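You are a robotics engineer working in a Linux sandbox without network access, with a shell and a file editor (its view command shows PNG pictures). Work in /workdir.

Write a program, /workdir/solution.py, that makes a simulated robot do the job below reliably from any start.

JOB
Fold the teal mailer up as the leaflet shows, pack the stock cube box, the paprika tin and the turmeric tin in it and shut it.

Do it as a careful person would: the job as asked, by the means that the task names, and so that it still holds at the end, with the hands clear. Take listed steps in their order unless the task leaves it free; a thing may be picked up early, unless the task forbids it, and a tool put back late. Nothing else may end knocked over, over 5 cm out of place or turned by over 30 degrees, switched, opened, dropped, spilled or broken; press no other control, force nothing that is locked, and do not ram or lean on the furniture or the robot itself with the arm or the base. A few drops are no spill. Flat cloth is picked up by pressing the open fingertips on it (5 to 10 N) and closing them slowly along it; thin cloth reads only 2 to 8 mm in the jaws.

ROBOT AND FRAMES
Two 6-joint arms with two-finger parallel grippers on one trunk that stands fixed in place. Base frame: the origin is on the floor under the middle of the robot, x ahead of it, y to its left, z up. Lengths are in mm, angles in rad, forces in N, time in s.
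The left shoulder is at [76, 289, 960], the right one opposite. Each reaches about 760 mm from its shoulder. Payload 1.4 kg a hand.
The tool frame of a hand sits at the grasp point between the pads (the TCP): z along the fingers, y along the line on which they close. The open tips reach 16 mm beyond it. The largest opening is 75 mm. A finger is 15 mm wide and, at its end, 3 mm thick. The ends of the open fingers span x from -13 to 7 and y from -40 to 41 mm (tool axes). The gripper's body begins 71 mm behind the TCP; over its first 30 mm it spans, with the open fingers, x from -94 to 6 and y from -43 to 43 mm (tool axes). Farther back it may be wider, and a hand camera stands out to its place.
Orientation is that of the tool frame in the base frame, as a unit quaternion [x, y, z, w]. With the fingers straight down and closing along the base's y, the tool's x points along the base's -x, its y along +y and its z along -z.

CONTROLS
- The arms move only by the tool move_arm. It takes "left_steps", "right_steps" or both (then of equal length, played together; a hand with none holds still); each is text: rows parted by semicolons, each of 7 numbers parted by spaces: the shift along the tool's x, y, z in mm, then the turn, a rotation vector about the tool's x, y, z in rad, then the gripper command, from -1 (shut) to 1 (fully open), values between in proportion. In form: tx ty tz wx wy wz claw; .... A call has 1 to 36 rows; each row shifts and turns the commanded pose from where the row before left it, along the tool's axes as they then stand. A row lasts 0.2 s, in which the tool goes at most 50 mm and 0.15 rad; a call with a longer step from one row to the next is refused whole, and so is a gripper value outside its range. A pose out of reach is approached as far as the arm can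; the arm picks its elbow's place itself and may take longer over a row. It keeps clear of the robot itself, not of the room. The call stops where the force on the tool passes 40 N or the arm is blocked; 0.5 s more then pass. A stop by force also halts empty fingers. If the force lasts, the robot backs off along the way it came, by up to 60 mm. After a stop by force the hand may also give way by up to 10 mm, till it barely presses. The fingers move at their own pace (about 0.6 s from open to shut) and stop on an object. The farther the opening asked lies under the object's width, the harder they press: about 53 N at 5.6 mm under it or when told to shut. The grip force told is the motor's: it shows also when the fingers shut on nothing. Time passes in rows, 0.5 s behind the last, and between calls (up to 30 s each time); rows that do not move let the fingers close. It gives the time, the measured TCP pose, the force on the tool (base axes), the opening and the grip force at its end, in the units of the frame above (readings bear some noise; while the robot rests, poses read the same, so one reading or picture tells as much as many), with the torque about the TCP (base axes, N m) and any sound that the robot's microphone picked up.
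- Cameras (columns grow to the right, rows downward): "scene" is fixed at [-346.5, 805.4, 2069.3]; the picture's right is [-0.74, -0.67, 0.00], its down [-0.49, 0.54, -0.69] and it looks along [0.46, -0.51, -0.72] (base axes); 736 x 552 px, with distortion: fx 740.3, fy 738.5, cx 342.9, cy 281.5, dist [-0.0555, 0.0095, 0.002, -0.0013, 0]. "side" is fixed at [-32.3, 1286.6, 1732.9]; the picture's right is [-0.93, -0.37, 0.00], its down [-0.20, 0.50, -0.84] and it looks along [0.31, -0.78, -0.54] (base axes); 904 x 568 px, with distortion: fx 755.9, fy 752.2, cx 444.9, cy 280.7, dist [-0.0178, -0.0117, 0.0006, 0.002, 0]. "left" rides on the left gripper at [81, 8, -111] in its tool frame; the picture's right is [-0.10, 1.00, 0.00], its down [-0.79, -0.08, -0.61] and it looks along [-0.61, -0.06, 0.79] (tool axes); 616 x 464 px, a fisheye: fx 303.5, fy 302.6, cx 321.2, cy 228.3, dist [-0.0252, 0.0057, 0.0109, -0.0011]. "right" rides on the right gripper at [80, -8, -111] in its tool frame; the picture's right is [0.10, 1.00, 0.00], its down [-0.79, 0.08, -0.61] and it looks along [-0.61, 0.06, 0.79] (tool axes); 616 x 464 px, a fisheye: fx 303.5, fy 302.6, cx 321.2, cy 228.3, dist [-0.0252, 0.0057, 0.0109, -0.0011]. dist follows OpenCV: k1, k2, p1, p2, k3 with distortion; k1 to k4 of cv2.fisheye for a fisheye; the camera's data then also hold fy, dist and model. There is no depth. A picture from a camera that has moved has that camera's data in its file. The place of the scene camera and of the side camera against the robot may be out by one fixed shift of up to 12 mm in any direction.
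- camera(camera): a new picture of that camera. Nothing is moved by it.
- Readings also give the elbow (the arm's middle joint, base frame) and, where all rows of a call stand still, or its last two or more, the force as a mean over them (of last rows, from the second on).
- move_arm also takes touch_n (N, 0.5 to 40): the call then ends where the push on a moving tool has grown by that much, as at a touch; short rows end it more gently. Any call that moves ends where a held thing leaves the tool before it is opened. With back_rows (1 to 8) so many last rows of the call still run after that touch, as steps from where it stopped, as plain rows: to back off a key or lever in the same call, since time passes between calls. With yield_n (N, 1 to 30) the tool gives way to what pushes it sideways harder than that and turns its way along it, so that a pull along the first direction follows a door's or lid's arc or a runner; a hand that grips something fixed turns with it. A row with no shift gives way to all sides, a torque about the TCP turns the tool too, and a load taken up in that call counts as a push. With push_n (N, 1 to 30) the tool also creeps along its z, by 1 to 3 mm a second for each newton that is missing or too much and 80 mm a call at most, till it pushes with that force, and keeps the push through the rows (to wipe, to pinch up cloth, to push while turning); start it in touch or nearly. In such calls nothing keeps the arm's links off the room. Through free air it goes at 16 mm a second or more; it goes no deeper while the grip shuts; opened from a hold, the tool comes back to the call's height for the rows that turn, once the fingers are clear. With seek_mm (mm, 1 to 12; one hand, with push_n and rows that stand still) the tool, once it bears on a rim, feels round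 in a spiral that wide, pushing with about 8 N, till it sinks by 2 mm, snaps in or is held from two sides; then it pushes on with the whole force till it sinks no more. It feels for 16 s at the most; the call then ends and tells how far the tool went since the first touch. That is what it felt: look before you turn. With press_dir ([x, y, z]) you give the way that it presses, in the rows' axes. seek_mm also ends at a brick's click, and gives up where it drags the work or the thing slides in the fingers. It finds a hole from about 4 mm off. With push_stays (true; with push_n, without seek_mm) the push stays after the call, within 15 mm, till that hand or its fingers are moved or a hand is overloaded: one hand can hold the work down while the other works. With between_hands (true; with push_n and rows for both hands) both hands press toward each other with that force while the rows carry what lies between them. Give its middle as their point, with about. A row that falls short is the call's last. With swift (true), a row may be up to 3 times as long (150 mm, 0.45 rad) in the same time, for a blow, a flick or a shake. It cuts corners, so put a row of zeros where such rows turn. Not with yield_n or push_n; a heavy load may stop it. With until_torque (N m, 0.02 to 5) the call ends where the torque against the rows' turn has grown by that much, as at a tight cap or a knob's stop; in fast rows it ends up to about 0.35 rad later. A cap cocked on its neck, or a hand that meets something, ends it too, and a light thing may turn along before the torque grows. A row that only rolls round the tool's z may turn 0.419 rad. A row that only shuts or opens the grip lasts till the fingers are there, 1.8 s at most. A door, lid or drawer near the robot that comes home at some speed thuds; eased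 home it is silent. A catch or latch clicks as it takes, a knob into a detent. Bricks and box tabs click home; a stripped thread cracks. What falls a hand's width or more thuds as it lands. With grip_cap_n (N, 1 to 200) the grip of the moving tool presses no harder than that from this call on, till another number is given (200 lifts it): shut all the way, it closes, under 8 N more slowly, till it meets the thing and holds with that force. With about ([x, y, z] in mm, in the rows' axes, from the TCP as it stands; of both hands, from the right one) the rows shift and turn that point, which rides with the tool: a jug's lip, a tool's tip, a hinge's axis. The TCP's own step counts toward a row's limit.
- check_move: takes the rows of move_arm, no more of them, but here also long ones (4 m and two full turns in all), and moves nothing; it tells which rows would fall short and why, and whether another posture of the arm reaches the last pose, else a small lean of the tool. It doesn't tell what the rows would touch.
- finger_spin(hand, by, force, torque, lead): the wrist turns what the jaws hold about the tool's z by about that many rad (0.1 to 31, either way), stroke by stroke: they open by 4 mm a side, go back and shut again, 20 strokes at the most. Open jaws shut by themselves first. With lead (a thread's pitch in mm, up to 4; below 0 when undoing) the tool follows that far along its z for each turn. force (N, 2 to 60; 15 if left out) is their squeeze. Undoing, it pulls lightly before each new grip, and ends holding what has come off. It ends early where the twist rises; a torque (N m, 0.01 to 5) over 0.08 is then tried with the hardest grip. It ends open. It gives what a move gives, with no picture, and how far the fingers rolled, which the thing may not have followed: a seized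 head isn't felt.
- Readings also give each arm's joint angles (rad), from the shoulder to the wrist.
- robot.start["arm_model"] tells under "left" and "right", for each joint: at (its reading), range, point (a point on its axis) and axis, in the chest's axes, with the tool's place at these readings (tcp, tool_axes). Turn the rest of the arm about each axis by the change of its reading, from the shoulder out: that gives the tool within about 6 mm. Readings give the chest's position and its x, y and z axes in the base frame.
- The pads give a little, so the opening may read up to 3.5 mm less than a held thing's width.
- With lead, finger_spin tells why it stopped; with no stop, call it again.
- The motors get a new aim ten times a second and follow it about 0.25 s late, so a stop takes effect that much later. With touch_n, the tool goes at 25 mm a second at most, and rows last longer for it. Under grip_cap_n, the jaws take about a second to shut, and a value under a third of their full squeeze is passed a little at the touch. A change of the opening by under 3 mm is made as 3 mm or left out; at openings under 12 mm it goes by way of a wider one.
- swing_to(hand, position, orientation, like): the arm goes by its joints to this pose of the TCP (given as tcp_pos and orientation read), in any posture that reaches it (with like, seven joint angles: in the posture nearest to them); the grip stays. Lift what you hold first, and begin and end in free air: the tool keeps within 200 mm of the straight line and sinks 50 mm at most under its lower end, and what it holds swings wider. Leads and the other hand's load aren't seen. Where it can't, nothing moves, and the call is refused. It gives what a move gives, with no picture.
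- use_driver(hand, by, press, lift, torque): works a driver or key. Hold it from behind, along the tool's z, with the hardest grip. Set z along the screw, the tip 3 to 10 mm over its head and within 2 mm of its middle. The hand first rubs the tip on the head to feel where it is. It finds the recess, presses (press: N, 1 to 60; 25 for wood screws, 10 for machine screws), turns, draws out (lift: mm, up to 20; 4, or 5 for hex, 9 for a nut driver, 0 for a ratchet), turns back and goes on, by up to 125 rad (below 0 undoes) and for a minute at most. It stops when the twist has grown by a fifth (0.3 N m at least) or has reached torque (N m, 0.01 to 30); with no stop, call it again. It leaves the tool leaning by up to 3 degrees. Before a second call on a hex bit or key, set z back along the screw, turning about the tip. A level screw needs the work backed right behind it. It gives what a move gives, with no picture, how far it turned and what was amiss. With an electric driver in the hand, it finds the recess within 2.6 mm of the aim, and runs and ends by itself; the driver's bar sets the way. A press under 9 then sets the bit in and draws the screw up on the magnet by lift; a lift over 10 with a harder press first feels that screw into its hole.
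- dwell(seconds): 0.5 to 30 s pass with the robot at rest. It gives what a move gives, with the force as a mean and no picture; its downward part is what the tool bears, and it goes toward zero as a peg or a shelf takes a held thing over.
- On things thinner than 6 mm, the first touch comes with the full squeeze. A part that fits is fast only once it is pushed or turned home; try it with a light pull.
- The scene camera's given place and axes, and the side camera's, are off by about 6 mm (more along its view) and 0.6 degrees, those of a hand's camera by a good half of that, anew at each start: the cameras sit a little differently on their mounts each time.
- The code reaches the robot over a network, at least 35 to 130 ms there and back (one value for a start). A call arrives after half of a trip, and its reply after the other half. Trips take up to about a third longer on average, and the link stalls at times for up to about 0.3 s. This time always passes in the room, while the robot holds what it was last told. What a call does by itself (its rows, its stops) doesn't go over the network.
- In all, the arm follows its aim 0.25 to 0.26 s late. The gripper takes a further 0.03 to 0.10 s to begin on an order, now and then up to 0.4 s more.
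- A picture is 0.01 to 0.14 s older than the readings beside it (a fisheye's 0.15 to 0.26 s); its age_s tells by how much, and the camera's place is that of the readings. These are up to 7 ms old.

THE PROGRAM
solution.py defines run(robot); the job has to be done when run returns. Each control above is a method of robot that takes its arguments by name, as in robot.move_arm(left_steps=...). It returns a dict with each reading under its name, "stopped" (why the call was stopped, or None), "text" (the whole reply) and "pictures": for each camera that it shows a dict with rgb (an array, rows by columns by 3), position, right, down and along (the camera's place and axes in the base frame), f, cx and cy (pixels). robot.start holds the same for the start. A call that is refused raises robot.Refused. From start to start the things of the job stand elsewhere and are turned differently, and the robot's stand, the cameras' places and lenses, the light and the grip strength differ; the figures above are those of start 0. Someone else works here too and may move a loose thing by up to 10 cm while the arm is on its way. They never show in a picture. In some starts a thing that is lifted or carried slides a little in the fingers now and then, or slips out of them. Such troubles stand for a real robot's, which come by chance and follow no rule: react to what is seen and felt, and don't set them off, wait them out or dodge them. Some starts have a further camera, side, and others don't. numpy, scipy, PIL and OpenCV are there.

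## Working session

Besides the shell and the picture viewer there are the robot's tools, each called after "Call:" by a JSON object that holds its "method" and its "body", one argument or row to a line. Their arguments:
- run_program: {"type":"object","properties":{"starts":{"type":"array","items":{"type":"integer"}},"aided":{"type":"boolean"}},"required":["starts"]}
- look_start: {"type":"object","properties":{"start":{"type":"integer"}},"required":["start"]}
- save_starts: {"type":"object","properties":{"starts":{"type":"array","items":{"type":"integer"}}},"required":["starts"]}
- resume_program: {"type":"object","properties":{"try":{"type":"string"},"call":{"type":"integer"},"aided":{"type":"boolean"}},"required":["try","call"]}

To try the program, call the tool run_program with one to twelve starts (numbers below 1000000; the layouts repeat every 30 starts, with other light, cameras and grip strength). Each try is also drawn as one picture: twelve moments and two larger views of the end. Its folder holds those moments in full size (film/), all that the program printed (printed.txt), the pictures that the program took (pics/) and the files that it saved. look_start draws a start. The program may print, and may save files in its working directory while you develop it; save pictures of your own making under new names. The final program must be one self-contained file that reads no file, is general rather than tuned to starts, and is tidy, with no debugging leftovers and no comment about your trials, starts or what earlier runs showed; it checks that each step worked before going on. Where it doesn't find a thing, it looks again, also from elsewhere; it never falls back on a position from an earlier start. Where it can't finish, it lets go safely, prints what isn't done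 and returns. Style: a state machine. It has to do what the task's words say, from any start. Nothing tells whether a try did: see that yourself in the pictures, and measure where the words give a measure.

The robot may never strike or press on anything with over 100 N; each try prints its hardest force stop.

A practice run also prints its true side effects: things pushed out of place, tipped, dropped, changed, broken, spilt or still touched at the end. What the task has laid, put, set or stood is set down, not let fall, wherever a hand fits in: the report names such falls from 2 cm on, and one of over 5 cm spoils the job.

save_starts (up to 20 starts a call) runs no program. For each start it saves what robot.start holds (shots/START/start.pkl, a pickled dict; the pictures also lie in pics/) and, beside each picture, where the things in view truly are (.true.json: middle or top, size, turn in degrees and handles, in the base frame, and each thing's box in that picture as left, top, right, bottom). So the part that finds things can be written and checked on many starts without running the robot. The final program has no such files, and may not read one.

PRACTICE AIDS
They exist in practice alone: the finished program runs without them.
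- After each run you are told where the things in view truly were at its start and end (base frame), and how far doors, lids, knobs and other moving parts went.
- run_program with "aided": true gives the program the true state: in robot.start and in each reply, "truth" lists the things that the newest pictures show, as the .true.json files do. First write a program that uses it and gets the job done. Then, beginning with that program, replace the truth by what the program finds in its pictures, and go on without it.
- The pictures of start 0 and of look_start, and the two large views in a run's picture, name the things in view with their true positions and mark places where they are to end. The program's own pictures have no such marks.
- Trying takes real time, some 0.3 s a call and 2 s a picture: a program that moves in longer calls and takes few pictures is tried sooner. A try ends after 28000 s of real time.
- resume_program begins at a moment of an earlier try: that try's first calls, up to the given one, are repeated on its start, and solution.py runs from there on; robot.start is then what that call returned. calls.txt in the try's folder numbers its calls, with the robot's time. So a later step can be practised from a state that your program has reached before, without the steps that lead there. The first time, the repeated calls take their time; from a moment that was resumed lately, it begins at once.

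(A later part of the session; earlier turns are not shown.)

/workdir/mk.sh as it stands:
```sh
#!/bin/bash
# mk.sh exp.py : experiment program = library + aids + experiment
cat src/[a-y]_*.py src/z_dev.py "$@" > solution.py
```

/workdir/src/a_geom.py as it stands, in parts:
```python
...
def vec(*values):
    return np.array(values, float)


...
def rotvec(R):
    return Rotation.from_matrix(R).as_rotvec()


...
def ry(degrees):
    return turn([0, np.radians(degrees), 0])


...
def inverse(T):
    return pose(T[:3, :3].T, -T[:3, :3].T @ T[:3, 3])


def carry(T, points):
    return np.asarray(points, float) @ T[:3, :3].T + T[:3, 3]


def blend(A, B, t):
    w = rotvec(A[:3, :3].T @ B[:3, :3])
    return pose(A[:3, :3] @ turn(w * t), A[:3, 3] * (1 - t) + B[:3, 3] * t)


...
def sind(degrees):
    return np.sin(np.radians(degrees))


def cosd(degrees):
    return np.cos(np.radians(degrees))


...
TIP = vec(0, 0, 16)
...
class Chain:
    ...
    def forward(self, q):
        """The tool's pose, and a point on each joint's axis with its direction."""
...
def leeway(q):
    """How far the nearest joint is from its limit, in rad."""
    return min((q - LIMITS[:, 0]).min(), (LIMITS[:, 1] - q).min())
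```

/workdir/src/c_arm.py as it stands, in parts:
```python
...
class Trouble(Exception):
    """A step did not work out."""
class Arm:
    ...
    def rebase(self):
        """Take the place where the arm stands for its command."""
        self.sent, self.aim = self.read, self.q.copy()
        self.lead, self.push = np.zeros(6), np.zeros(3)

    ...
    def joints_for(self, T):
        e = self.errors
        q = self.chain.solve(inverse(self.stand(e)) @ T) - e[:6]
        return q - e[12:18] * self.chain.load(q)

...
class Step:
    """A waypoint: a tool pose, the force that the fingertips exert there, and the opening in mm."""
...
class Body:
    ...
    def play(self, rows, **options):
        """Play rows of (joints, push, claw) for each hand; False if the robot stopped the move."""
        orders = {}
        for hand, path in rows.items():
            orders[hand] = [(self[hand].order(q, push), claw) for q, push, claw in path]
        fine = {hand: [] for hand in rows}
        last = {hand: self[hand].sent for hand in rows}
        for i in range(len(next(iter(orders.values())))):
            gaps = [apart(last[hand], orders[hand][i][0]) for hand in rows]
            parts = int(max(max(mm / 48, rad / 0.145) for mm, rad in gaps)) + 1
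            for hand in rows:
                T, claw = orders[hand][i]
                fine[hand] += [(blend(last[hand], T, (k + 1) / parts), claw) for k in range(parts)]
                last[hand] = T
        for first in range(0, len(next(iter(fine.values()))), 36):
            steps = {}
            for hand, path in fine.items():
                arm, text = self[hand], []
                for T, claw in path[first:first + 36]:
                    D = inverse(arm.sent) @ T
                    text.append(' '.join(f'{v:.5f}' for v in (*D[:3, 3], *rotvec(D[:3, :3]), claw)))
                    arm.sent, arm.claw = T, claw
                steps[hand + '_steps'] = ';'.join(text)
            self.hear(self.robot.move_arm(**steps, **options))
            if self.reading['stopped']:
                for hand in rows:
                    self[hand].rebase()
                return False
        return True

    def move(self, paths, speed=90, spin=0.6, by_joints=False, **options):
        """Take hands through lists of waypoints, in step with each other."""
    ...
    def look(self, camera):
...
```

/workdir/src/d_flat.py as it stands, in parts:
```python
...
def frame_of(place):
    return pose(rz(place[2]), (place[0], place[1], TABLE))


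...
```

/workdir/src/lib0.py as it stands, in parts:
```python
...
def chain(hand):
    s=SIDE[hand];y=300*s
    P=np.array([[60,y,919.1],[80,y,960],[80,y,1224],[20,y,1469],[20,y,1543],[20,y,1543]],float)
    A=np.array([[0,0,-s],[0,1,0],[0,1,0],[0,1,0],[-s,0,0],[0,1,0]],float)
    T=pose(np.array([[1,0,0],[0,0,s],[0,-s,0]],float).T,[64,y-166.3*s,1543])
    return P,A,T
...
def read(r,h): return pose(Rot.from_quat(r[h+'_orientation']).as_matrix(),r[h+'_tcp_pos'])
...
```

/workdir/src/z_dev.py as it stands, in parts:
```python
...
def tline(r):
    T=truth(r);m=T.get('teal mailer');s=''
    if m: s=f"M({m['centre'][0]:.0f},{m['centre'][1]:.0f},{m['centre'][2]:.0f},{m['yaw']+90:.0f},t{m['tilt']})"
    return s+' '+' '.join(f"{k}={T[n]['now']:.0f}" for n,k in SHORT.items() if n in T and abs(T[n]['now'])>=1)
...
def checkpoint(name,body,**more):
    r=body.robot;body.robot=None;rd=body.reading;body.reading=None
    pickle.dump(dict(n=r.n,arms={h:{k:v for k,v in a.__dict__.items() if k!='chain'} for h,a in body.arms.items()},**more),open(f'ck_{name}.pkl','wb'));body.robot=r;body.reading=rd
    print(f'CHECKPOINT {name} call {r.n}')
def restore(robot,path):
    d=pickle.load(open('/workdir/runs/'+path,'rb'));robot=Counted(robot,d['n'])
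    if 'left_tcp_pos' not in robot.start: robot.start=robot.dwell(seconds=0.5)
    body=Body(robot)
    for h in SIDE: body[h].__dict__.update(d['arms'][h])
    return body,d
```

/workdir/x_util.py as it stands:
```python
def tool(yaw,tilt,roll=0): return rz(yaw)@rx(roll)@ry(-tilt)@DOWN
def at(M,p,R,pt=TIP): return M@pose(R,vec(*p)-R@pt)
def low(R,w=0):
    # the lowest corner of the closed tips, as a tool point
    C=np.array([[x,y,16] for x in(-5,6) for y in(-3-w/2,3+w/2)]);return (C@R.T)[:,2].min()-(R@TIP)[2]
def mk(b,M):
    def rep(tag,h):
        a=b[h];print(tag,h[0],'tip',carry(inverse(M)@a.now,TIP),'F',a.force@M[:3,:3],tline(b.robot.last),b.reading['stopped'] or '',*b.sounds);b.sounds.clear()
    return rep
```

```bash
cd /workdir && sed -i "s/{T\[n\]\['now'\]:.0f}\" for n,k in SHORT.items() if n in T and abs(T\[n\]\['now'\])>=1/{T[n]['now']:.1f}\" for n,k in SHORT.items() if n in T and abs(T[n]['now'])>=.3/" src/z_dev.py && cat > e6.py <<'E'
def run(robot):
    b,d=restore(robot,'007_start11/ck_cal.pkl');M=frame_of(d['place']);rep=mk(b,M);W=M[:3,:3]
    R=tool(60,30);b.move({'right':Step(at(M,(0,-20,60),R),width=0)},speed=200,by_joints=True)
    b.move({'right':[at(M,(0,-20,6),R),Step(at(M,(0,-20,5),R),(0,0,-15))]},speed=50)
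    first=True
    for name,lean,width,F in(('spike3',10,0,6),('pad',10,75,3),('pad',10,75,6),('pad30',30,75,5)):
        print('==',name,lean,width,F)
        R=tool(0,0,-lean);pt=vec(0,width/2 if width else -3,16)
        z=-(np.array([[0,width/2+3,16]])@R.T)[0,2]+(R@pt)[2]
        b.move({'left':Step(at(M,(0,235,50),R,pt),width=width)},speed=200,by_joints=True)
        b.move({'left':[at(M,(0,228,z+3),R,pt),Step(at(M,(0,228,z),R,pt),(0,0,-2))]},speed=40)
        if first: b.look('left');first=False
        def r(t):
            a=b['left'];print(t,carry(inverse(M)@a.now,pt),a.force@W,tline(b.robot.last),b.reading['stopped'] or '')
        r('down')
        b.move({'left':[Step(at(M,(0,217,z),R,pt),W@(0,-1,-2)),Step(at(M,(0,217,z),R,pt),W@(0,-F,-1))]},speed=20);r('in')
        for h in(4,8,14,22,32):
            th=np.degrees(np.arcsin(h/121));b.move({'left':Step(at(M,(0,98+119*cosd(th),z+h),R,pt),W@(0,-F*cosd(th),-F*sind(th)))},speed=30);r(f'up{h}')
        b.look('left')
        b.move({'left':at(M,(0,250,50),R,pt)},speed=60);r('away')
E
./mk.sh x_util.py e6.py
```

```text
(no output)
```

Call:
{"method": "resume_program", "body": {
  "try": "007_start11",
  "call": 35,
  "aided": true
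}}

```text
start 11: the program ran to its end; ended at 91 s after 43 calls; force stops 0; side effects: kit box is still touched; picture: runs/009_start11/film.png
truly, at the start (base frame, mm): teal mailer middle [364.0, 84.0, 741.0], turned -96.0 degrees; stock cube box middle [683.0, -249.0, 762.0], turned -71.0 degrees; teal mailer inside top [368.0, 84.0, 743.0], turned -96.0 degrees; paprika tin middle [603.0, -277.0, 762.0], turned -71.0 degrees; turmeric tin middle [523.0, -305.0, 762.0], turned -71.0 degrees; teal mailer front wall middle [277.0, 93.0, 741.0], turned to 0.0 degrees (shut 90.0, open 0.0); teal mailer right front ear middle [265.0, -27.0, 741.0], turned to -0.0 degrees (shut 90.0, open 0.0); teal mailer right outer wall middle [351.0, -43.0, 741.0], turned to -0.0 degrees (shut 90.0, open 0.0); teal mailer right wall top middle [347.0, -75.0, 741.0], turned to 0.0 degrees (shut 90.0, open 0.0); teal mailer right inner wall middle [344.0, -107.0, 741.0], turned to 0.0 degrees (shut 90.0, open 0.0); teal mailer left front ear middle [290.0, 214.0, 741.0], turned to -0.0 degrees (shut 90.0, open 0.0); teal mailer back wall middle [452.0, 75.0, 741.0], turned to -0.0 degrees (shut 90.0, open 0.0); teal mailer right back ear middle [437.0, -45.0, 741.0], turned to 0.0 degrees (shut 90.0, open 0.0); teal mailer left outer wall middle [377.0, 211.0, 741.0], turned to -0.0 degrees (shut 90.0, open 0.0); teal mailer left wall top middle [381.0, 243.0, 741.0], turned to 0.0 degrees (shut 90.0, open 0.0); teal mailer left back ear middle [463.0, 195.0, 741.0], turned to 0.0 degrees (shut 90.0, open 0.0)
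truly, at the end (base frame, mm): teal mailer middle [364.0, 84.0, 741.0], turned -96.0 degrees; stock cube box middle [683.0, -249.0, 762.0], turned -71.0 degrees; teal mailer inside top [368.0, 84.0, 743.0], turned -96.0 degrees; paprika tin middle [603.0, -277.0, 762.0], turned -71.0 degrees; turmeric tin middle [523.0, -305.0, 762.0], turned -71.0 degrees; teal mailer left inner wall middle [385.0, 275.0, 743.0], turned to 1.3 degrees (shut 90.0, open 0.0); teal mailer front wall middle [277.0, 94.0, 742.0], turned to 0.0 degrees (shut 90.0, open 0.0); teal mailer back wall middle [452.0, 75.0, 741.0], turned to 0.0 degrees (shut 90.0, open 0.0); teal mailer right outer wall middle [351.0, -42.0, 741.0], turned to 0.0 degrees (shut 90.0, open 0.0); teal mailer left wall top middle [381.0, 243.0, 742.0], turned to 1.2 degrees (shut 90.0, open 0.0); teal mailer right front ear middle [265.0, -27.0, 742.0], turned to 0.0 degrees (shut 90.0, open 0.0); teal mailer left outer wall middle [378.0, 211.0, 742.0], turned to 0.3 degrees (shut 90.0, open 0.0); teal mailer right wall top middle [347.0, -75.0, 742.0], turned to -0.0 degrees (shut 90.0, open 0.0); teal mailer right back ear middle [438.0, -45.0, 742.0], turned to 0.0 degrees (shut 90.0, open 0.0); teal mailer left front ear middle [291.0, 214.0, 742.0], turned to 0.0 degrees (shut 90.0, open 0.0); teal mailer left back ear middle [463.0, 196.0, 742.0], turned to 0.0 degrees (shut 90.0, open 0.0)
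truly, parts that move: teal mailer front wall turns from 90 (shut) to 0 (open) degrees: 0 at the start, 0 to 0 on the way, 0 at the end; teal mailer right front ear turns from 90 (shut) to 0 (open) degrees: -0 at the start, -0 to -0 on the way, 0 at the end; teal mailer right outer wall turns from 90 (shut) to 0 (open) degrees: -0 at the start, -0 to -0 on the way, 0 at the end; teal mailer right wall top turns from 90 (shut) to 0 (open) degrees: 0 at the start, 0 to 0 on the way, -0 at the end; teal mailer right inner wall turns from 90 (shut) to 0 (open) degrees: 0 at the start, 0 to 0 on the way, -0 at the end; teal mailer left front ear turns from 90 (shut) to 0 (open) degrees: -0 at the start, -0 to -0 on the way, 0 at the end; teal mailer back wall turns from 90 (shut) to 0 (open) degrees: -0 at the start, -0 to -0 on the way, 0 at the end; teal mailer right back ear turns from 90 (shut) to 0 (open) degrees: 0 at the start, 0 to 0 on the way, 0 at the end
= spike3 10 0 6
down [ -2.7 226.4  -0.2] [-2.2 -0.3  5.9] M(364,84,741,-6,t0)  
in [ -0.2 215.4   1. ] [1.6 6.2 1.6] M(364,84,741,-6,t0)  
up4 [ -1.1 215.1   1.6] [ 0.6  5.9 -2.6] M(364,84,741,-6,t0)  
up8 [ -1.1 215.1   6.7] [-1.1  5.2 -3. ] M(364,84,741,-6,t0) oL=1.8 tL=0.7 iL=0.5 
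up14 [ -1.  214.5  13.2] [-0.2  5.3 -1.4] M(364,84,741,-6,t0) oL=3.4 tL=2.4 iL=2.1 
up22 [ -0.8 213.4  21.3] [ 0.   4.9 -1.2] M(364,84,741,-6,t0) oL=4.9 tL=4.9 iL=4.5 
up32 [ -1.  210.8  31.1] [-0.2  4.8 -2.6] M(364,84,741,-6,t0) oL=7.0 tL=7.8 iL=7.2 
away [ -2.1 250.9  50.3] [-0.2 -1.  -2. ] M(364,84,741,-6,t0)  
== pad 10 75 3
down [ -3.2 227.5  -0.1] [-1.3 -0.4  3.7] M(364,84,741,-6,t0)  
in [ -2.  217.    1.1] [ 4.6  4.  -0.5] M(364,84,741,-6,t0)  
up4 [ -2.4 217.2   3.4] [ 2.6  3.2 -3.1] M(364,84,741,-6,t0) oL=1.1 
up8 [ -2.2 217.2   7.2] [ 0.8  4.1 -2.7] M(364,84,741,-6,t0) oL=2.4 tL=0.9 iL=0.6 
up14 [ -2.  216.2  13.4] [ 0.3  3.6 -2.4] M(364,84,741,-6,t0) oL=4.0 tL=2.2 iL=1.9 
up22 [ -1.9 215.8  21.2] [ 0.8  3.1 -2.9] M(364,84,741,-6,t0) oL=6.2 tL=3.7 iL=3.3 
up32 [ -2.2 213.3  30.7] [ 0.1  2.2 -2.1] M(364,84,741,-6,t0) oL=9.1 tL=5.7 iL=5.0 
away [ -1.1 248.8  49.9] [-0.2  0.3 -2.5] M(364,84,741,-6,t0) tL=0.3 iL=0.4 
== pad 10 75 6
down [ -3.5 225.2  -0.5] [-2.4  0.3  4.9] M(364,84,741,-6,t0) tL=0.3 iL=0.4 
in [ -3.2 215.9   0.5] [-0.6  5.4 -0.9] M(364,84,741,-6,t0) tL=0.3 iL=0.4 
up4 [ -1.4 216.3   2.9] [ 3.6  5.8 -1.9] M(364,84,741,-6,t0) oL=0.9 tL=0.3 iL=0.4 
up8 [ -1.9 216.3   7.5] [ 0.3  5.5 -2.6] M(364,84,741,-6,t0) oL=2.7 tL=1.0 iL=0.7 
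up14 [ -1.4 215.6  12.9] [-0.   5.2 -1.3] M(364,84,741,-6,t0) oL=3.7 tL=2.7 iL=2.3 
up22 [ -1.3 214.2  21.1] [ 0.1  4.3 -2.2] M(364,84,741,-6,t0) oL=5.1 tL=5.2 iL=4.7 
up32 [ -1.9 212.5  30. ] [ 0.4  4.4 -1.5] M(364,84,741,-6,t0) oL=7.3 tL=7.6 iL=7.1 
away [ -1.8 252.3  49.6] [-0.  -0.7 -1.9] M(364,84,741,-6,t0)  
== pad30 30 75 5
down [ -3.6 228.4   0.6] [-3.4  0.7  4.6] M(364,84,741,-6,t0)  
in [ -2.2 216.4   1.8] [1.2 4.6 1.1] M(364,84,741,-6,t0)  
up4 [ -1.3 216.3   2.8] [ 2.7  6.  -2.7] M(364,84,741,-6,t0) oL=0.4 
up8 [ -1.1 216.4   6.2] [-0.3  3.6 -4.3] M(364,84,741,-6,t0) oL=1.6 tL=0.5 iL=0.4 
up14 [ -0.2 206.8  14.8] [ 0.9  0.8 -2.1] M(364,84,741,-6,t0) oL=0.3 tL=1.2 iL=1.3 
up22 [ -3.5 199.1  22.7] [-0.5  0.9 -2.1] M(364,84,741,-6,t0) oL=0.3 tL=1.2 iL=1.3 
up32 [ -3.4 197.   32.1] [ 3.6  1.9 -3.3] M(364,84,741,-6,t0) oL=0.3 tL=1.2 iL=1.3 
away [ -1.4 249.9  49.2] [-6.5 -3.5  0.5] M(364,84,741,-6,t0) oL=0.3 tL=1.2 iL=1.3
```

```bash
cd /workdir && cat > e7.py <<'E'
def run(robot):
    b,d=restore(robot,'007_start11/ck_cal.pkl');M=frame_of(d['place']);rep=mk(b,M);W=M[:3,:3]
    R=tool(60,30);b.move({'right':Step(at(M,(25,-40,60),R),width=0)},speed=200,by_joints=True)
    b.move({'right':[at(M,(25,-40,6),R),Step(at(M,(25,-40,5),R),(0,0,-15))]},speed=50)
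    R=ry(-15)@tool(-90,0);pt=vec(0,0,16)
    pt=vec(0,3*np.sign(R[0,1]),16);z=-low(R)+(R@(pt-TIP))[2]
    print(R,pt,z,leeway(b['left'].joints_for(at(M,(-125,40,50),R,pt))))
    def r(t):
        a=b['left'];print(t,carry(inverse(M)@a.now,pt),a.force@W,tline(b.robot.last),b.reading['stopped'] or '',*b.sounds);b.sounds.clear()
    b.move({'left':Step(at(M,(-130,40,50),R,pt),width=0)},speed=200,by_joints=True)
    b.move({'left':[at(M,(-126,40,z+3),R,pt),Step(at(M,(-126,40,z-.5),R,pt),(0,0,-1))]},speed=40);b.look('left');r('down')
    F=6
    b.move({'left':[Step(at(M,(-116,40,z-.5),R,pt),W@(1,0,-1)),Step(at(M,(-116,40,z-.5),R,pt),W@(F,0,-1))]},speed=20);r('in')
    for th in(6,12,20,30,40):
        b.move({'left':Step(at(M,(-59-57*cosd(th),40,z-.5+57*sind(th)),R,pt),W@(F*cosd(th)*(1-th/80),0,-F*sind(th)*(1-th/80)))},speed=30);r(f'th{th}')
    b.look('side')
    h=32
    for th in(60,75,90,105,120,135):
        u=-59-h/np.tan(np.radians(th))-1.5/sind(th)
        if th<75: u=-59-58*cosd(th)+(58*sind(th)-h)*.27
        b.move({'left':at(M,(u,40,h),R,pt)},speed=40);r(f'push{th}')
        b.move({'left':at(M,(-59-58*cosd(th-45)-3,40,h),R,pt)},speed=60);r('  back')
        b.robot.dwell(seconds=3);print('   3s',tline(b.robot.last))
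    b.look('side');b.look('left')
    b.robot.dwell(seconds=30);print('   30s',tline(b.robot.last))
    checkpoint('front',b,place=d['place'])
E
./mk.sh x_util.py e7.py
```

```text
(no output)
```

Call:
{"method": "resume_program", "body": {
  "try": "007_start11",
  "call": 35,
  "aided": true
}}

```text
start 11: the program ran to its end; ended at 130 s after 33 calls; force stops 0; side effects: kit box is still touched; picture: runs/010_start11/film.png
truly, at the start (base frame, mm): teal mailer middle [364.0, 84.0, 741.0], turned -96.0 degrees; stock cube box middle [683.0, -249.0, 762.0], turned -71.0 degrees; teal mailer inside top [368.0, 84.0, 743.0], turned -96.0 degrees; paprika tin middle [603.0, -277.0, 762.0], turned -71.0 degrees; turmeric tin middle [523.0, -305.0, 762.0], turned -71.0 degrees; teal mailer front wall middle [277.0, 93.0, 741.0], turned to 0.0 degrees (shut 90.0, open 0.0); teal mailer right front ear middle [265.0, -27.0, 741.0], turned to -0.0 degrees (shut 90.0, open 0.0); teal mailer right outer wall middle [351.0, -43.0, 741.0], turned to -0.0 degrees (shut 90.0, open 0.0); teal mailer right wall top middle [347.0, -75.0, 741.0], turned to 0.0 degrees (shut 90.0, open 0.0); teal mailer right inner wall middle [344.0, -107.0, 741.0], turned to 0.0 degrees (shut 90.0, open 0.0); teal mailer left front ear middle [290.0, 214.0, 741.0], turned to -0.0 degrees (shut 90.0, open 0.0); teal mailer back wall middle [452.0, 75.0, 741.0], turned to -0.0 degrees (shut 90.0, open 0.0); teal mailer right back ear middle [437.0, -45.0, 741.0], turned to 0.0 degrees (shut 90.0, open 0.0); teal mailer left outer wall middle [377.0, 211.0, 741.0], turned to -0.0 degrees (shut 90.0, open 0.0); teal mailer left wall top middle [381.0, 243.0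, 741.0], turned to 0.0 degrees (shut 90.0, open 0.0); teal mailer left back ear middle [463.0, 195.0, 741.0], turned to 0.0 degrees (shut 90.0, open 0.0)
truly, at the end (base frame, mm): teal mailer middle [365.0, 85.0, 741.0], turned -96.0 degrees; stock cube box middle [683.0, -249.0, 762.0], turned -71.0 degrees; teal mailer inside top [369.0, 85.0, 743.0], turned -96.0 degrees; paprika tin middle [603.0, -277.0, 762.0], turned -71.0 degrees; turmeric tin middle [523.0, -305.0, 762.0], turned -71.0 degrees; teal mailer right outer wall middle [352.0, -42.0, 742.0], turned to 0.0 degrees (shut 90.0, open 0.0); teal mailer back wall middle [452.0, 76.0, 741.0], turned to 0.0 degrees (shut 90.0, open 0.0); teal mailer front wall middle [277.0, 94.0, 742.0], turned to 0.0 degrees (shut 90.0, open 0.0); teal mailer right back ear middle [438.0, -44.0, 742.0], turned to 0.0 degrees (shut 90.0, open 0.0); teal mailer right wall top middle [348.0, -74.0, 742.0], turned to -0.0 degrees (shut 90.0, open 0.0); teal mailer left front ear middle [291.0, 214.0, 742.0], turned to -0.0 degrees (shut 90.0, open 0.0); teal mailer right front ear middle [266.0, -26.0, 742.0], turned to 0.0 degrees (shut 90.0, open 0.0); teal mailer right inner wall middle [345.0, -106.0, 742.0], turned to -0.0 degrees (shut 90.0, open 0.0); teal mailer left outer wall middle [378.0, 212.0, 741.0], turned to 0.0 degrees (shut 90.0, open 0.0); teal mailer lid middle [538.0, 67.0, 742.0], turned to -0.0 degrees (shut 90.0, open 0.0); teal mailer right lid wing middle [528.0, -41.0, 741.0], turned to 0.0 degrees (shut 90.0, open 0.0)
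truly, parts that move: teal mailer front wall turns from 90 (shut) to 0 (open) degrees: 0 at the start, 0 to 0 on the way, 0 at the end; teal mailer right front ear turns from 90 (shut) to 0 (open) degrees: -0 at the start, -0 to -0 on the way, 0 at the end; teal mailer right outer wall turns from 90 (shut) to 0 (open) degrees: -0 at the start, -0 to -0 on the way, 0 at the end; teal mailer right wall top turns from 90 (shut) to 0 (open) degrees: 0 at the start, 0 to 0 on the way, -0 at the end; teal mailer right inner wall turns from 90 (shut) to 0 (open) degrees: 0 at the start, 0 to 0 on the way, -0 at the end; teal mailer left front ear turns from 90 (shut) to 0 (open) degrees: -0 at the start, -0 to -0 on the way, -0 at the end; teal mailer back wall turns from 90 (shut) to 0 (open) degrees: -0 at the start, -0 to -0 on the way, 0 at the end; teal mailer right back ear turns from 90 (shut) to 0 (open) degrees: 0 at the start, 0 to 0 on the way, 0 at the end
[[-0.   1.   0.3]
 [ 1.   0.   0. ]
 [-0.   0.3 -1. ]] [ 0.  3. 16.] 1.5529142706151235 0.5579343230720477
down [-132.9   40.2   47.6] [ 0.5 -0.1  2.4] M(364,84,741,-6,t0)  
in [-105.    34.6   53.8] [-3.2  2.4  0.8] M(364,84,741,-6,t0)  
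th6 [-102.6   31.4   62.8] [ 0.3 -0.3 -2.6] M(364,84,741,-6,t0)  
th12 [-102.3   31.8   68.1] [-0.8 -0.7 -3.1] M(364,84,741,-6,t0)  
th20 [-103.5   33.7   74.2] [-0.1 -0.1 -1.5] M(364,84,741,-6,t0)  
th30 [-103.2   35.1   80.9] [-0.2 -0.7 -1.1] M(364,84,741,-6,t0)  
th40 [-99.7  34.2  89.6] [ 0.8 -2.3 -1.9] M(364,84,741,-6,t0)  
push60 [-86.8  37.2  79.5] [-3.6  3.  -0.4] M(364,84,741,-6,t0)  
  back [-120.7   34.2   82.5] [ 1.9 -1.3 -0.6] M(364,84,741,-6,t0)  
   3s M(364,84,741,-6,t0) 
push75 [-74.8  38.6  79.1] [-3.7  3.8  0.4] M(364,84,741,-6,t0)  
  back [-114.5   34.2   82.1] [ 3.9 -2.4 -1.1] M(364,84,741,-6,t0)  
   3s M(364,84,741,-6,t0) 
push90 [-68.   39.4  79. ] [-3.2  2.8  1.1] M(364,84,741,-6,t0)  
  back [-106.3   35.5   81.4] [ 3.6 -2.   0.3] M(364,84,741,-6,t0)  
   3s M(364,84,741,-6,t0) 
push105 [-63.6  40.6  78.9] [-6.9  3.9  1.8] M(364,84,741,-6,t0)  
  back [-93.9  37.7  82.5] [ 3.2 -2.1  0.2] M(364,84,741,-6,t0)  
   3s M(364,85,741,-6,t0) 
push120 [-58.8  41.9  78.6] [-9.6  5.   1.2] M(364,85,741,-6,t0)  
  back [-81.9  36.8  81.2] [ 2.8 -2.2  0.2] M(364,85,741,-6,t0)  
   3s M(364,85,741,-6,t0) 
push135 [-54.1  46.9  77. ] [-11.1   5.1  -0.3] M(364,85,741,-6,t0)  
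  back [-69.5  36.4  81.2] [ 3.6 -2.1  0.5] M(364,85,741,-6,t0)  
   3s M(364,85,741,-6,t0) 
   30s M(365,85,741,-6,t0) 
CHECKPOINT front call 68
```

```bash
cd /workdir && cat runs/010_start11/calls.txt | cut -c1-200 | sed -n 36,48p; ls runs/010_start11/pics; cat mont.py; python3 mont.py /tmp/m.png 2 0.8 runs/010_start11/pics/*side.png
```

```text
36 46.1 s move_arm
37 49.0 s move_arm
38 52.4 s move_arm
39 53.2 s move_arm
40 53.2 s camera
41 54.8 s move_arm
42 55.6 s move_arm
43 56.3 s move_arm
44 57.3 s move_arm
45 58.2 s move_arm
46 59.2 s move_arm
47 59.2 s camera
48 60.4 s move_arm
050_left.json
050_left.png
058_side.json
058_side.png
083_side.json
083_side.png
084_left.json
084_left.png
import sys
from PIL import Image
# usage: mont.py out cols scale files...
out,cols,sc=sys.argv[1],int(sys.argv[2]),float(sys.argv[3])
ims=[Image.open(f).convert('RGB') for f in sys.argv[4:]]
ims=[i.resize((int(i.width*sc),int(i.height*sc)),Image.LANCZOS) for i in ims]
w=max(i.width for i in ims);h=max(i.height for i in ims)
W=Image.new('RGB',(w*min(cols,len(ims)),h*((len(ims)+cols-1)//cols)))
for k,i in enumerate(ims): W.paste(i,(k%cols*w,k//cols*h))
W.save(out)
```

View /tmp/m.png

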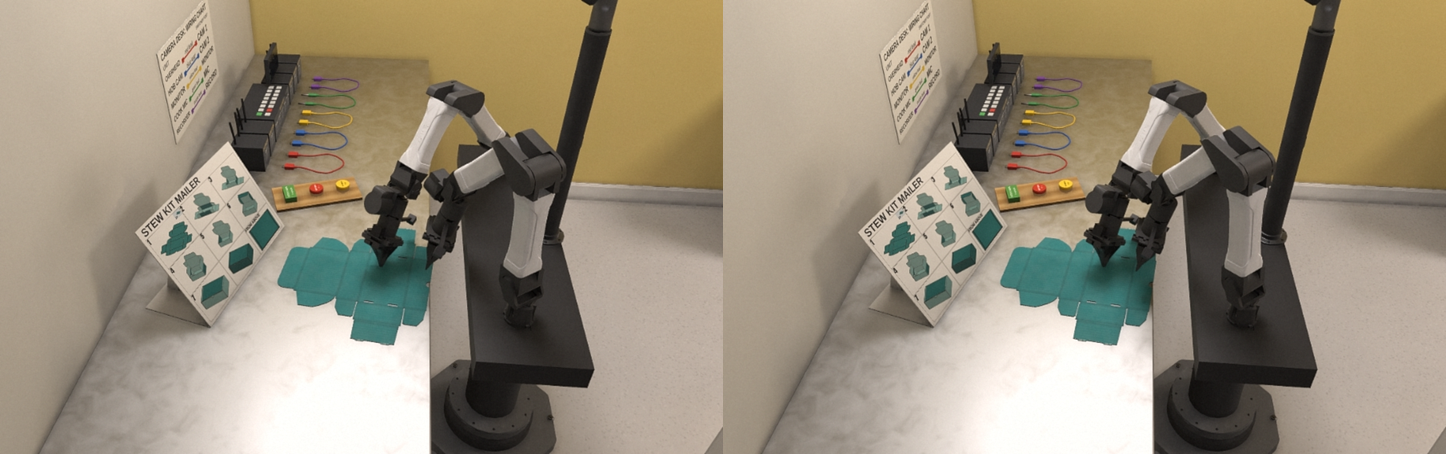

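```bash
cd /workdir && cat > e8.py <<'E'
def rows_to(a,T,n=1,claw=-1):
    out=[];last=a.sent
    for k in range(n):
        B=blend(a.sent,T,(k+1)/n);D=inverse(last)@B;last=B
        out.append(' '.join(f'{v:.5f}' for v in (*D[:3,3],*rotvec(D[:3,:3]),claw)))
    return ';'.join(out)
def run(robot):
    b,d=restore(robot,'007_start11/ck_cal.pkl');M=frame_of(d['place']);rep=mk(b,M);W=M[:3,:3]
    R=tool(60,30);b.move({'right':Step(at(M,(25,-40,60),R),width=0)},speed=200,by_joints=True)
    b.move({'right':[at(M,(25,-40,6),R),Step(at(M,(25,-40,5),R),(0,0,-15))]},speed=50)
    R=ry(-15)@tool(-90,0);pt=vec(0,3,16)
    b.move({'left':Step(at(M,(-130,40,50),R,pt),width=0)},speed=200,by_joints=True);print(b.reading['text'])
    a=b['left'];T=a.chain.forward(a.joints_for(at(M,(-126,40,2),R,pt)))[0]
    r=b.robot.check_move(left_steps=rows_to(a,T,5));print(r.keys(),r['text'])
    b.move({'left':[at(M,(-126,40,4),R,pt)]},speed=40);print(b.reading['text']);print(b.reading.keys())
E
./mk.sh x_util.py e8.py
```

```text
(no output)
```

Call:
{"method": "resume_program", "body": {
  "try": "007_start11",
  "call": 35,
  "aided": true
}}

```text
start 11: the program ran to its end; ended at 53 s after 5 calls; force stops 0; side effects: kit box is still touched; picture: runs/011_start11/film.png
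truly, at the start (base frame, mm): teal mailer middle [364.0, 84.0, 741.0], turned -96.0 degrees; stock cube box middle [683.0, -249.0, 762.0], turned -71.0 degrees; teal mailer inside top [368.0, 84.0, 743.0], turned -96.0 degrees; paprika tin middle [603.0, -277.0, 762.0], turned -71.0 degrees; turmeric tin middle [523.0, -305.0, 762.0], turned -71.0 degrees; teal mailer front wall middle [277.0, 93.0, 741.0], turned to 0.0 degrees (shut 90.0, open 0.0); teal mailer right front ear middle [265.0, -27.0, 741.0], turned to -0.0 degrees (shut 90.0, open 0.0); teal mailer right outer wall middle [351.0, -43.0, 741.0], turned to -0.0 degrees (shut 90.0, open 0.0); teal mailer right wall top middle [347.0, -75.0, 741.0], turned to 0.0 degrees (shut 90.0, open 0.0); teal mailer right inner wall middle [344.0, -107.0, 741.0], turned to 0.0 degrees (shut 90.0, open 0.0); teal mailer left front ear middle [290.0, 214.0, 741.0], turned to -0.0 degrees (shut 90.0, open 0.0); teal mailer back wall middle [452.0, 75.0, 741.0], turned to -0.0 degrees (shut 90.0, open 0.0); teal mailer right back ear middle [437.0, -45.0, 741.0], turned to 0.0 degrees (shut 90.0, open 0.0); teal mailer left outer wall middle [377.0, 211.0, 741.0], turned to -0.0 degrees (shut 90.0, open 0.0); teal mailer left wall top middle [381.0, 243.0, 741.0], turned to 0.0 degrees (shut 90.0, open 0.0); teal mailer left back ear middle [463.0, 195.0, 741.0], turned to 0.0 degrees (shut 90.0, open 0.0)
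truly, at the end (base frame, mm): teal mailer middle [364.0, 84.0, 741.0], turned -96.0 degrees; stock cube box middle [683.0, -249.0, 762.0], turned -71.0 degrees; teal mailer inside top [368.0, 84.0, 743.0], turned -96.0 degrees; paprika tin middle [603.0, -277.0, 762.0], turned -71.0 degrees; turmeric tin middle [523.0, -305.0, 762.0], turned -71.0 degrees; teal mailer right outer wall middle [351.0, -43.0, 741.0], turned to 0.0 degrees (shut 90.0, open 0.0); teal mailer back wall middle [452.0, 75.0, 741.0], turned to 0.0 degrees (shut 90.0, open 0.0); teal mailer front wall middle [277.0, 93.0, 741.0], turned to 0.0 degrees (shut 90.0, open 0.0); teal mailer right back ear middle [438.0, -45.0, 741.0], turned to 0.0 degrees (shut 90.0, open 0.0); teal mailer left front ear middle [290.0, 214.0, 742.0], turned to -0.0 degrees (shut 90.0, open 0.0); teal mailer right wall top middle [347.0, -75.0, 742.0], turned to -0.0 degrees (shut 90.0, open 0.0); teal mailer right front ear middle [265.0, -27.0, 741.0], turned to 0.0 degrees (shut 90.0, open 0.0); teal mailer right inner wall middle [344.0, -106.0, 742.0], turned to -0.0 degrees (shut 90.0, open 0.0); teal mailer lid middle [538.0, 66.0, 742.0], turned to -0.0 degrees (shut 90.0, open 0.0); teal mailer right lid wing middle [527.0, -42.0, 742.0], turned to 0.0 degrees (shut 90.0, open 0.0); teal mailer left outer wall middle [377.0, 211.0, 741.0], turned to 0.0 degrees (shut 90.0, open 0.0)
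truly, parts that move: teal mailer front wall turns from 90 (shut) to 0 (open) degrees: 0 at the start, 0 to 0 on the way, 0 at the end; teal mailer right front ear turns from 90 (shut) to 0 (open) degrees: -0 at the start, -0 to -0 on the way, 0 at the end; teal mailer right outer wall turns from 90 (shut) to 0 (open) degrees: -0 at the start, -0 to -0 on the way, 0 at the end; teal mailer right wall top turns from 90 (shut) to 0 (open) degrees: 0 at the start, 0 to 0 on the way, -0 at the end; teal mailer right inner wall turns from 90 (shut) to 0 (open) degrees: 0 at the start, 0 to 0 on the way, -0 at the end; teal mailer left front ear turns from 90 (shut) to 0 (open) degrees: -0 at the start, -0 to -0 on the way, -0 at the end; teal mailer back wall turns from 90 (shut) to 0 (open) degrees: -0 at the start, -0 to -0 on the way, 0 at the end; teal mailer right back ear turns from 90 (shut) to 0 (open) degrees: 0 at the start, 0 to 0 on the way, 0 at the end
time_s: 52.2
left_tcp_pos: [225.1, 135.8, 806.3]
left_orientation: [0.704, 0.697, 0.089, 0.104]
left_ft_force: [0.1, -1.5, 0.0]
left_ft_torque: [0.05, 0.05, 0.05]
left_gripper_width: 0.0
left_grasp_force: 40.6
left_joint angles: [1.042, 0.115, 0.0, 2.503, 0.365, 1.796, -0.557]
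left_elbow: [85.1, 256.9, 1221.9]
right_tcp_pos: [377.0, 39.5, 759.1]
right_orientation: [-0.447, 0.854, 0.118, 0.238]
right_ft_force: [-2.7, -2.6, 18.6]
right_ft_torque: [-0.09, 0.04, -0.05]
right_gripper_width: 0.0
right_grasp_force: 39.4
right_joint angles: [0.808, 0.719, 0.0, 1.833, 0.056, 1.503, -0.138]
right_elbow: [194.1, -160.1, 1158.9]
left joints allow a turn about the tool's z of: [0.0, -2.793]
chest position: [-0.2, -0.1, 959.9]
chest axes: [[1.0, 0.0, 0.0003], [0.0, 1.0, 0.0001], [-0.0003, -0.0001, 1.0]]
dict_keys(['stopped', 'text', 'left hand would fall short', 'truth', 'pictures']) left hand would fall short: row 1, 2, 3, 4, 5 (row 1: the arm would meet the robot's body; short by 7.0 mm and 0.0 rad; another posture of the arm reaches the last pose)
time_s: 53.0
left_tcp_pos: [225.2, 135.5, 804.8]
left_orientation: [0.705, 0.696, 0.091, 0.106]
left_ft_force: [0.2, -0.6, 3.2]
left_ft_torque: [0.04, 0.05, 0.06]
left_gripper_width: 0.0
left_grasp_force: 40.4
left_joint angles: [1.045, 0.12, 0.0, 2.506, 0.351, 1.799, -0.557]
left_elbow: [86.1, 255.0, 1222.1]
left hand out of reach, approached as far as the arm can: row 1 (row 1: the arm would meet the robot's body; short by 6.0 mm and 0.0 rad)
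right_tcp_pos: [377.0, 39.5, 759.1]
right_orientation: [-0.447, 0.854, 0.118, 0.238]
right_ft_force: [-3.9, -2.2, 19.2]
right_ft_torque: [-0.07, 0.09, -0.04]
right_gripper_width: 0.0
right_grasp_force: 39.6
right_joint angles: [0.808, 0.719, 0.0, 1.833, 0.056, 1.501, -0.138]
right_elbow: [194.1, -160.1, 1158.9]
left joints allow a turn about the tool's z of: [0.0, -2.793]
chest position: [-0.2, -0.1, 959.9]
chest axes: [[1.0, 0.0, 0.0003], [0.0, 1.0, 0.0001], [-0.0003, -0.0001, 1.0]]
dict_keys(['stopped', 'text', 'time_s', 'left_tcp_pos', 'left_orientation', 'left_ft_force', 'left_ft_torque', 'left_gripper_width', 'left_grasp_force', 'left_joint angles', 'left_elbow', 'left hand out of reach, approached as far as the arm can', 'right_tcp_pos', 'right_orientation', 'right_ft_force', 'right_ft_torque', 'right_gripper_width', 'right_grasp_force', 'right_joint angles', 'right_elbow', "left joints allow a turn about the tool's z of", 'chest position', 'chest axes', 'truth', 'pictures'])
```

```bash
cd /workdir && cat runs/011_start11/printed.txt | cut -c1-400 | head -80
```

```text
time_s: 52.2
left_tcp_pos: [225.1, 135.8, 806.3]
left_orientation: [0.704, 0.697, 0.089, 0.104]
left_ft_force: [0.1, -1.5, 0.0]
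left_ft_torque: [0.05, 0.05, 0.05]
left_gripper_width: 0.0
left_grasp_force: 40.6
left_joint angles: [1.042, 0.115, 0.0, 2.503, 0.365, 1.796, -0.557]
left_elbow: [85.1, 256.9, 1221.9]
right_tcp_pos: [377.0, 39.5, 759.1]
right_orientation: [-0.447, 0.854, 0.118, 0.238]
right_ft_force: [-2.7, -2.6, 18.6]
right_ft_torque: [-0.09, 0.04, -0.05]
right_gripper_width: 0.0
right_grasp_force: 39.4
right_joint angles: [0.808, 0.719, 0.0, 1.833, 0.056, 1.503, -0.138]
right_elbow: [194.1, -160.1, 1158.9]
left joints allow a turn about the tool's z of: [0.0, -2.793]
chest position: [-0.2, -0.1, 959.9]
chest axes: [[1.0, 0.0, 0.0003], [0.0, 1.0, 0.0001], [-0.0003, -0.0001, 1.0]]
dict_keys(['stopped', 'text', 'left hand would fall short', 'truth', 'pictures']) left hand would fall short: row 1, 2, 3, 4, 5 (row 1: the arm would meet the robot's body; short by 7.0 mm and 0.0 rad; another posture of the arm reaches the last pose)
time_s: 53.0
left_tcp_pos: [225.2, 135.5, 804.8]
left_orientation: [0.705, 0.696, 0.091, 0.106]
left_ft_force: [0.2, -0.6, 3.2]
left_ft_torque: [0.04, 0.05, 0.06]
left_gripper_width: 0.0
left_grasp_force: 40.4
left_joint angles: [1.045, 0.12, 0.0, 2.506, 0.351, 1.799, -0.557]
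left_elbow: [86.1, 255.0, 1222.1]
left hand out of reach, approached as far as the arm can: row 1 (row 1: the arm would meet the robot's body; short by 6.0 mm and 0.0 rad)
right_tcp_pos: [377.0, 39.5, 759.1]
right_orientation: [-0.447, 0.854, 0.118, 0.238]
right_ft_force: [-3.9, -2.2, 19.2]
right_ft_torque: [-0.07, 0.09, -0.04]
right_gripper_width: 0.0
right_grasp_force: 39.6
right_joint angles: [0.808, 0.719, 0.0, 1.833, 0.056, 1.501, -0.138]
right_elbow: [194.1, -160.1, 1158.9]
left joints allow a turn about the tool's z of: [0.0, -2.793]
chest position: [-0.2, -0.1, 959.9]
chest axes: [[1.0, 0.0, 0.0003], [0.0, 1.0, 0.0001], [-0.0003, -0.0001, 1.0]]
dict_keys(['stopped', 'text', 'time_s', 'left_tcp_pos', 'left_orientation', 'left_ft_force', 'left_ft_torque', 'left_gripper_width', 'left_grasp_force', 'left_joint angles', 'left_elbow', 'left hand out of reach, approached as far as the arm can', 'right_tcp_pos', 'right_orientation', 'right_ft_force', 'right_ft_torque', 'right_gripper_width', 'right_grasp_force', 'right_joint angles', 'right_elbo
```

```bash
cd /workdir && python3 - <<'E'
s=open('src/c_arm.py').read()
s=s.replace("""            if self.reading['stopped']:
                for hand in rows:
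                    self[hand].rebase()
                return False
""","""            short = [line for line in self.reading['text'].split('\\n') if 'out of reach' in line]
            if self.reading['stopped'] or short:
                for hand in rows:
                    self[hand].rebase()
                if short:
                    raise Trouble(short[0])
                return False
""")
open('src/c_arm.py','w').write(s)
s=open('e7.py').read()
s=s.replace("R=ry(-15)@tool(-90,0)","R=ry(-4)@tool(-90,0)").replace("print(R,pt,z,leeway(b['left'].joints_for(at(M,(-125,40,50),R,pt))))","").replace("(58*sind(th)-h)*.27","(58*sind(th)-h)*.07").replace("(25,-40,","(35,-55,")
open('e7.py','w').write(s)
E
./mk.sh x_util.py e7.py
```

```text
(no output)
```

Call:
{"method": "resume_program", "body": {
  "try": "007_start11",
  "call": 35,
  "aided": true
}}

```text
start 11: the program crashed; ended at 67 s after 16 calls; force stops 0; side effects: kit box is still touched; picture: runs/012_start11/film.png
truly, at the start (base frame, mm): teal mailer middle [364.0, 84.0, 741.0], turned -96.0 degrees; stock cube box middle [683.0, -249.0, 762.0], turned -71.0 degrees; teal mailer inside top [368.0, 84.0, 743.0], turned -96.0 degrees; paprika tin middle [603.0, -277.0, 762.0], turned -71.0 degrees; turmeric tin middle [523.0, -305.0, 762.0], turned -71.0 degrees; teal mailer front wall middle [277.0, 93.0, 741.0], turned to 0.0 degrees (shut 90.0, open 0.0); teal mailer right front ear middle [265.0, -27.0, 741.0], turned to -0.0 degrees (shut 90.0, open 0.0); teal mailer right outer wall middle [351.0, -43.0, 741.0], turned to -0.0 degrees (shut 90.0, open 0.0); teal mailer right wall top middle [347.0, -75.0, 741.0], turned to 0.0 degrees (shut 90.0, open 0.0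); teal mailer right inner wall middle [344.0, -107.0, 741.0], turned to 0.0 degrees (shut 90.0, open 0.0); teal mailer left front ear middle [290.0, 214.0, 741.0], turned to -0.0 degrees (shut 90.0, open 0.0); teal mailer back wall middle [452.0, 75.0, 741.0], turned to -0.0 degrees (shut 90.0, open 0.0); teal mailer right back ear middle [437.0, -45.0, 741.0], turned to 0.0 degrees (shut 90.0, open 0.0); teal mailer left outer wall middle [377.0, 211.0, 741.0], turned to -0.0 degrees (shut 90.0, open 0.0); teal mailer left wall top middle [381.0, 243.0, 741.0], turned to 0.0 degrees (shut 90.0, open 0.0); teal mailer left back ear middle [463.0, 195.0, 741.0], turned to 0.0 degrees (shut 90.0, open 0.0)
truly, at the end (base frame, mm): teal mailer middle [364.0, 84.0, 741.0], turned -96.0 degrees; stock cube box middle [683.0, -249.0, 762.0], turned -71.0 degrees; teal mailer inside top [368.0, 84.0, 743.0], turned -96.0 degrees; paprika tin middle [603.0, -277.0, 762.0], turned -71.0 degrees; turmeric tin middle [523.0, -305.0, 762.0], turned -71.0 degrees; teal mailer front wall middle [277.0, 94.0, 742.0], turned to 0.0 degrees (shut 90.0, open 0.0); teal mailer right outer wall middle [351.0, -42.0, 741.0], turned to 0.0 degrees (shut 90.0, open 0.0); teal mailer right back ear middle [438.0, -45.0, 742.0], turned to 0.0 degrees (shut 90.0, open 0.0); teal mailer back wall middle [452.0, 75.0, 741.0], turned to 0.0 degrees (shut 90.0, open 0.0); teal mailer left front ear middle [291.0, 214.0, 742.0], turned to -0.0 degrees (shut 90.0, open 0.0); teal mailer right wall top middle [347.0, -75.0, 742.0], turned to -0.0 degrees (shut 90.0, open 0.0); teal mailer right front ear middle [265.0, -27.0, 742.0], turned to 0.0 degrees (shut 90.0, open 0.0); teal mailer right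 inner wall middle [344.0, -106.0, 742.0], turned to -0.0 degrees (shut 90.0, open 0.0); teal mailer left outer wall middle [377.0, 211.0, 742.0], turned to 0.0 degrees (shut 90.0, open 0.0); teal mailer right lid wing middle [528.0, -42.0, 741.0], turned to 0.0 degrees (shut 90.0, open 0.0); teal mailer left wall top middle [381.0, 243.0, 742.0], turned to -0.0 degrees (shut 90.0, open 0.0)
truly, parts that move: teal mailer front wall turns from 90 (shut) to 0 (open) degrees: 0 at the start, 0 to 0 on the way, 0 at the end; teal mailer right front ear turns from 90 (shut) to 0 (open) degrees: -0 at the start, -0 to -0 on the way, 0 at the end; teal mailer right outer wall turns from 90 (shut) to 0 (open) degrees: -0 at the start, -0 to -0 on the way, 0 at the end; teal mailer right wall top turns from 90 (shut) to 0 (open) degrees: 0 at the start, 0 to 0 on the way, -0 at the end; teal mailer right inner wall turns from 90 (shut) to 0 (open) degrees: 0 at the start, 0 to 0 on the way, -0 at the end; teal mailer left front ear turns from 90 (shut) to 0 (open) degrees: -0 at the start, -0 to -0 on the way, -0 at the end; teal mailer back wall turns from 90 (shut) to 0 (open) degrees: -0 at the start, -0 to -0 on the way, 0 at the end; teal mailer right back ear turns from 90 (shut) to 0 (open) degrees: 0 at the start, 0 to 0 on the way, 0 at the end
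down [-131.3   45.1   -3.2] [ 0.8 -1.  -0.3] M(364,84,741,-6,t0)  
in [-119.6   41.3   -0.8] [-6.2  0.8 -1.6] M(364,84,741,-6,t0)  
th6 [-102.8   37.3   11.3] [-0.9  0.1 -1.3] M(364,84,741,-6,t0)  
th12 [-97.2  35.6  18.2] [ 0.9 -1.5 -3.9] M(364,84,741,-6,t0)  
th20 [-98.1  36.8  24.1] [ 1.4 -1.4 -3.8] M(364,84,741,-6,t0)  
th30 [-97.9  38.5  31.8] [-0.4 -1.  -2.6] M(364,84,741,-6,t0)  
th40 [-95.3  38.5  38.6] [-1.1 -0.8 -2. ] M(364,84,741,-6,t0)  
push60 [-86.3  39.5  30.8] [-4.   2.4  1.3] M(364,84,741,-6,t0)  
  back [-119.2   41.3   33.1] [ 2.3 -0.9 -0.9] M(364,84,741,-6,t0)  
   3s M(364,84,741,-6,t0) 
Traceback (most recent call last):
  File "solution.py", line 557, in run
    b.move({'left':at(M,(u,40,h),R,pt)},speed=40);r(f'push{th}')
    ~~~~~~^^^^^^^^^^^^^^^^^^^^^^^^^^^^^^^^^^^^^^^
  File "solution.py", line 420, in move
    return self.play(rows, **options)
           ~~~~~~~~~^^^^^^^^^^^^^^^^^
  File "solution.py", line 393, in play
    raise Trouble(short[0])
<run_path>.Trouble: left hand out of reach, approached as far as the arm can: row 6 (row 6: the arm would meet the other arm; short by 7.0 mm and 0.0 rad)
```

```bash
cd /workdir && cat > e9.py <<'E'
def run(robot):
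    b,d=restore(robot,'007_start11/ck_cal.pkl');M=frame_of(d['place']);rep=mk(b,M);W=M[:3,:3]
    R=tool(60,35);b.move({'right':Step(at(M,(0,-50,60),R),width=0)},speed=200,by_joints=True)
    b.move({'right':[at(M,(0,-50,6),R),Step(at(M,(0,-50,5),R),(0,0,-15))]},speed=50)
    pt=vec(0,-3,16);F=6
    def P(v,w,lean): return at(M,(0,v,w),tool(0,0,-lean),pt)
    def r(t):
        a=b['left'];print(t,carry(inverse(M)@a.now,pt),a.force@W,tline(b.robot.last)[20:],b.reading['stopped'] or '',*b.sounds);b.sounds.clear()
    b.move({'left':Step(P(235,50,10),width=0)},speed=200,by_joints=True)
    b.move({'left':[P(228,4,10),Step(P(228,1,10),(0,0,-2))]},speed=40);b.look('left')
    b.move({'left':[Step(P(217,1,10),W@(0,-1,-2)),Step(P(217,1,10),W@(0,-F,-1))]},speed=20)
    b.move({'left':[Step(P(216,15,10),W@(0,-F,-.5)),Step(P(212,32,15),W@(0,-F*.9,-1))]},speed=30);r('up32')
    b.move({'left':[Step(P(203,45,25),W@(0,-3,-1))]},speed=30);r('up45')
    b.move({'left':[Step(P(185,40,40),W@(0,-1,0))]},speed=30);r('in')
    b.move({'left':[P(165,28,50)]},speed=30);r('in');b.look('side')
    b.move({'left':[P(140,28,50)]},speed=30);r('in');b.look('side');b.look('left')
    h=35
    for th in(60,75,90,105,120,135):
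        v=98+h/np.tan(np.radians(th))+1.5/sind(th)
        b.move({'left':P(v,h,50)},speed=40);r(f'push{th}')
        b.move({'left':P(98+h/np.tan(np.radians(th-40))+20,h-10,55)},speed=60);r('  back')
        b.robot.dwell(seconds=3);print('   3s',tline(b.robot.last)[20:])
    b.move({'left':P(200,60,30)},speed=60);r('  back')
    b.look('side');b.look('left')
    b.robot.dwell(seconds=30);print('   30s',tline(b.robot.last))
    checkpoint('side',b,place=d['place'])
E
./mk.sh x_util.py e9.py
```

```text
(no output)
```

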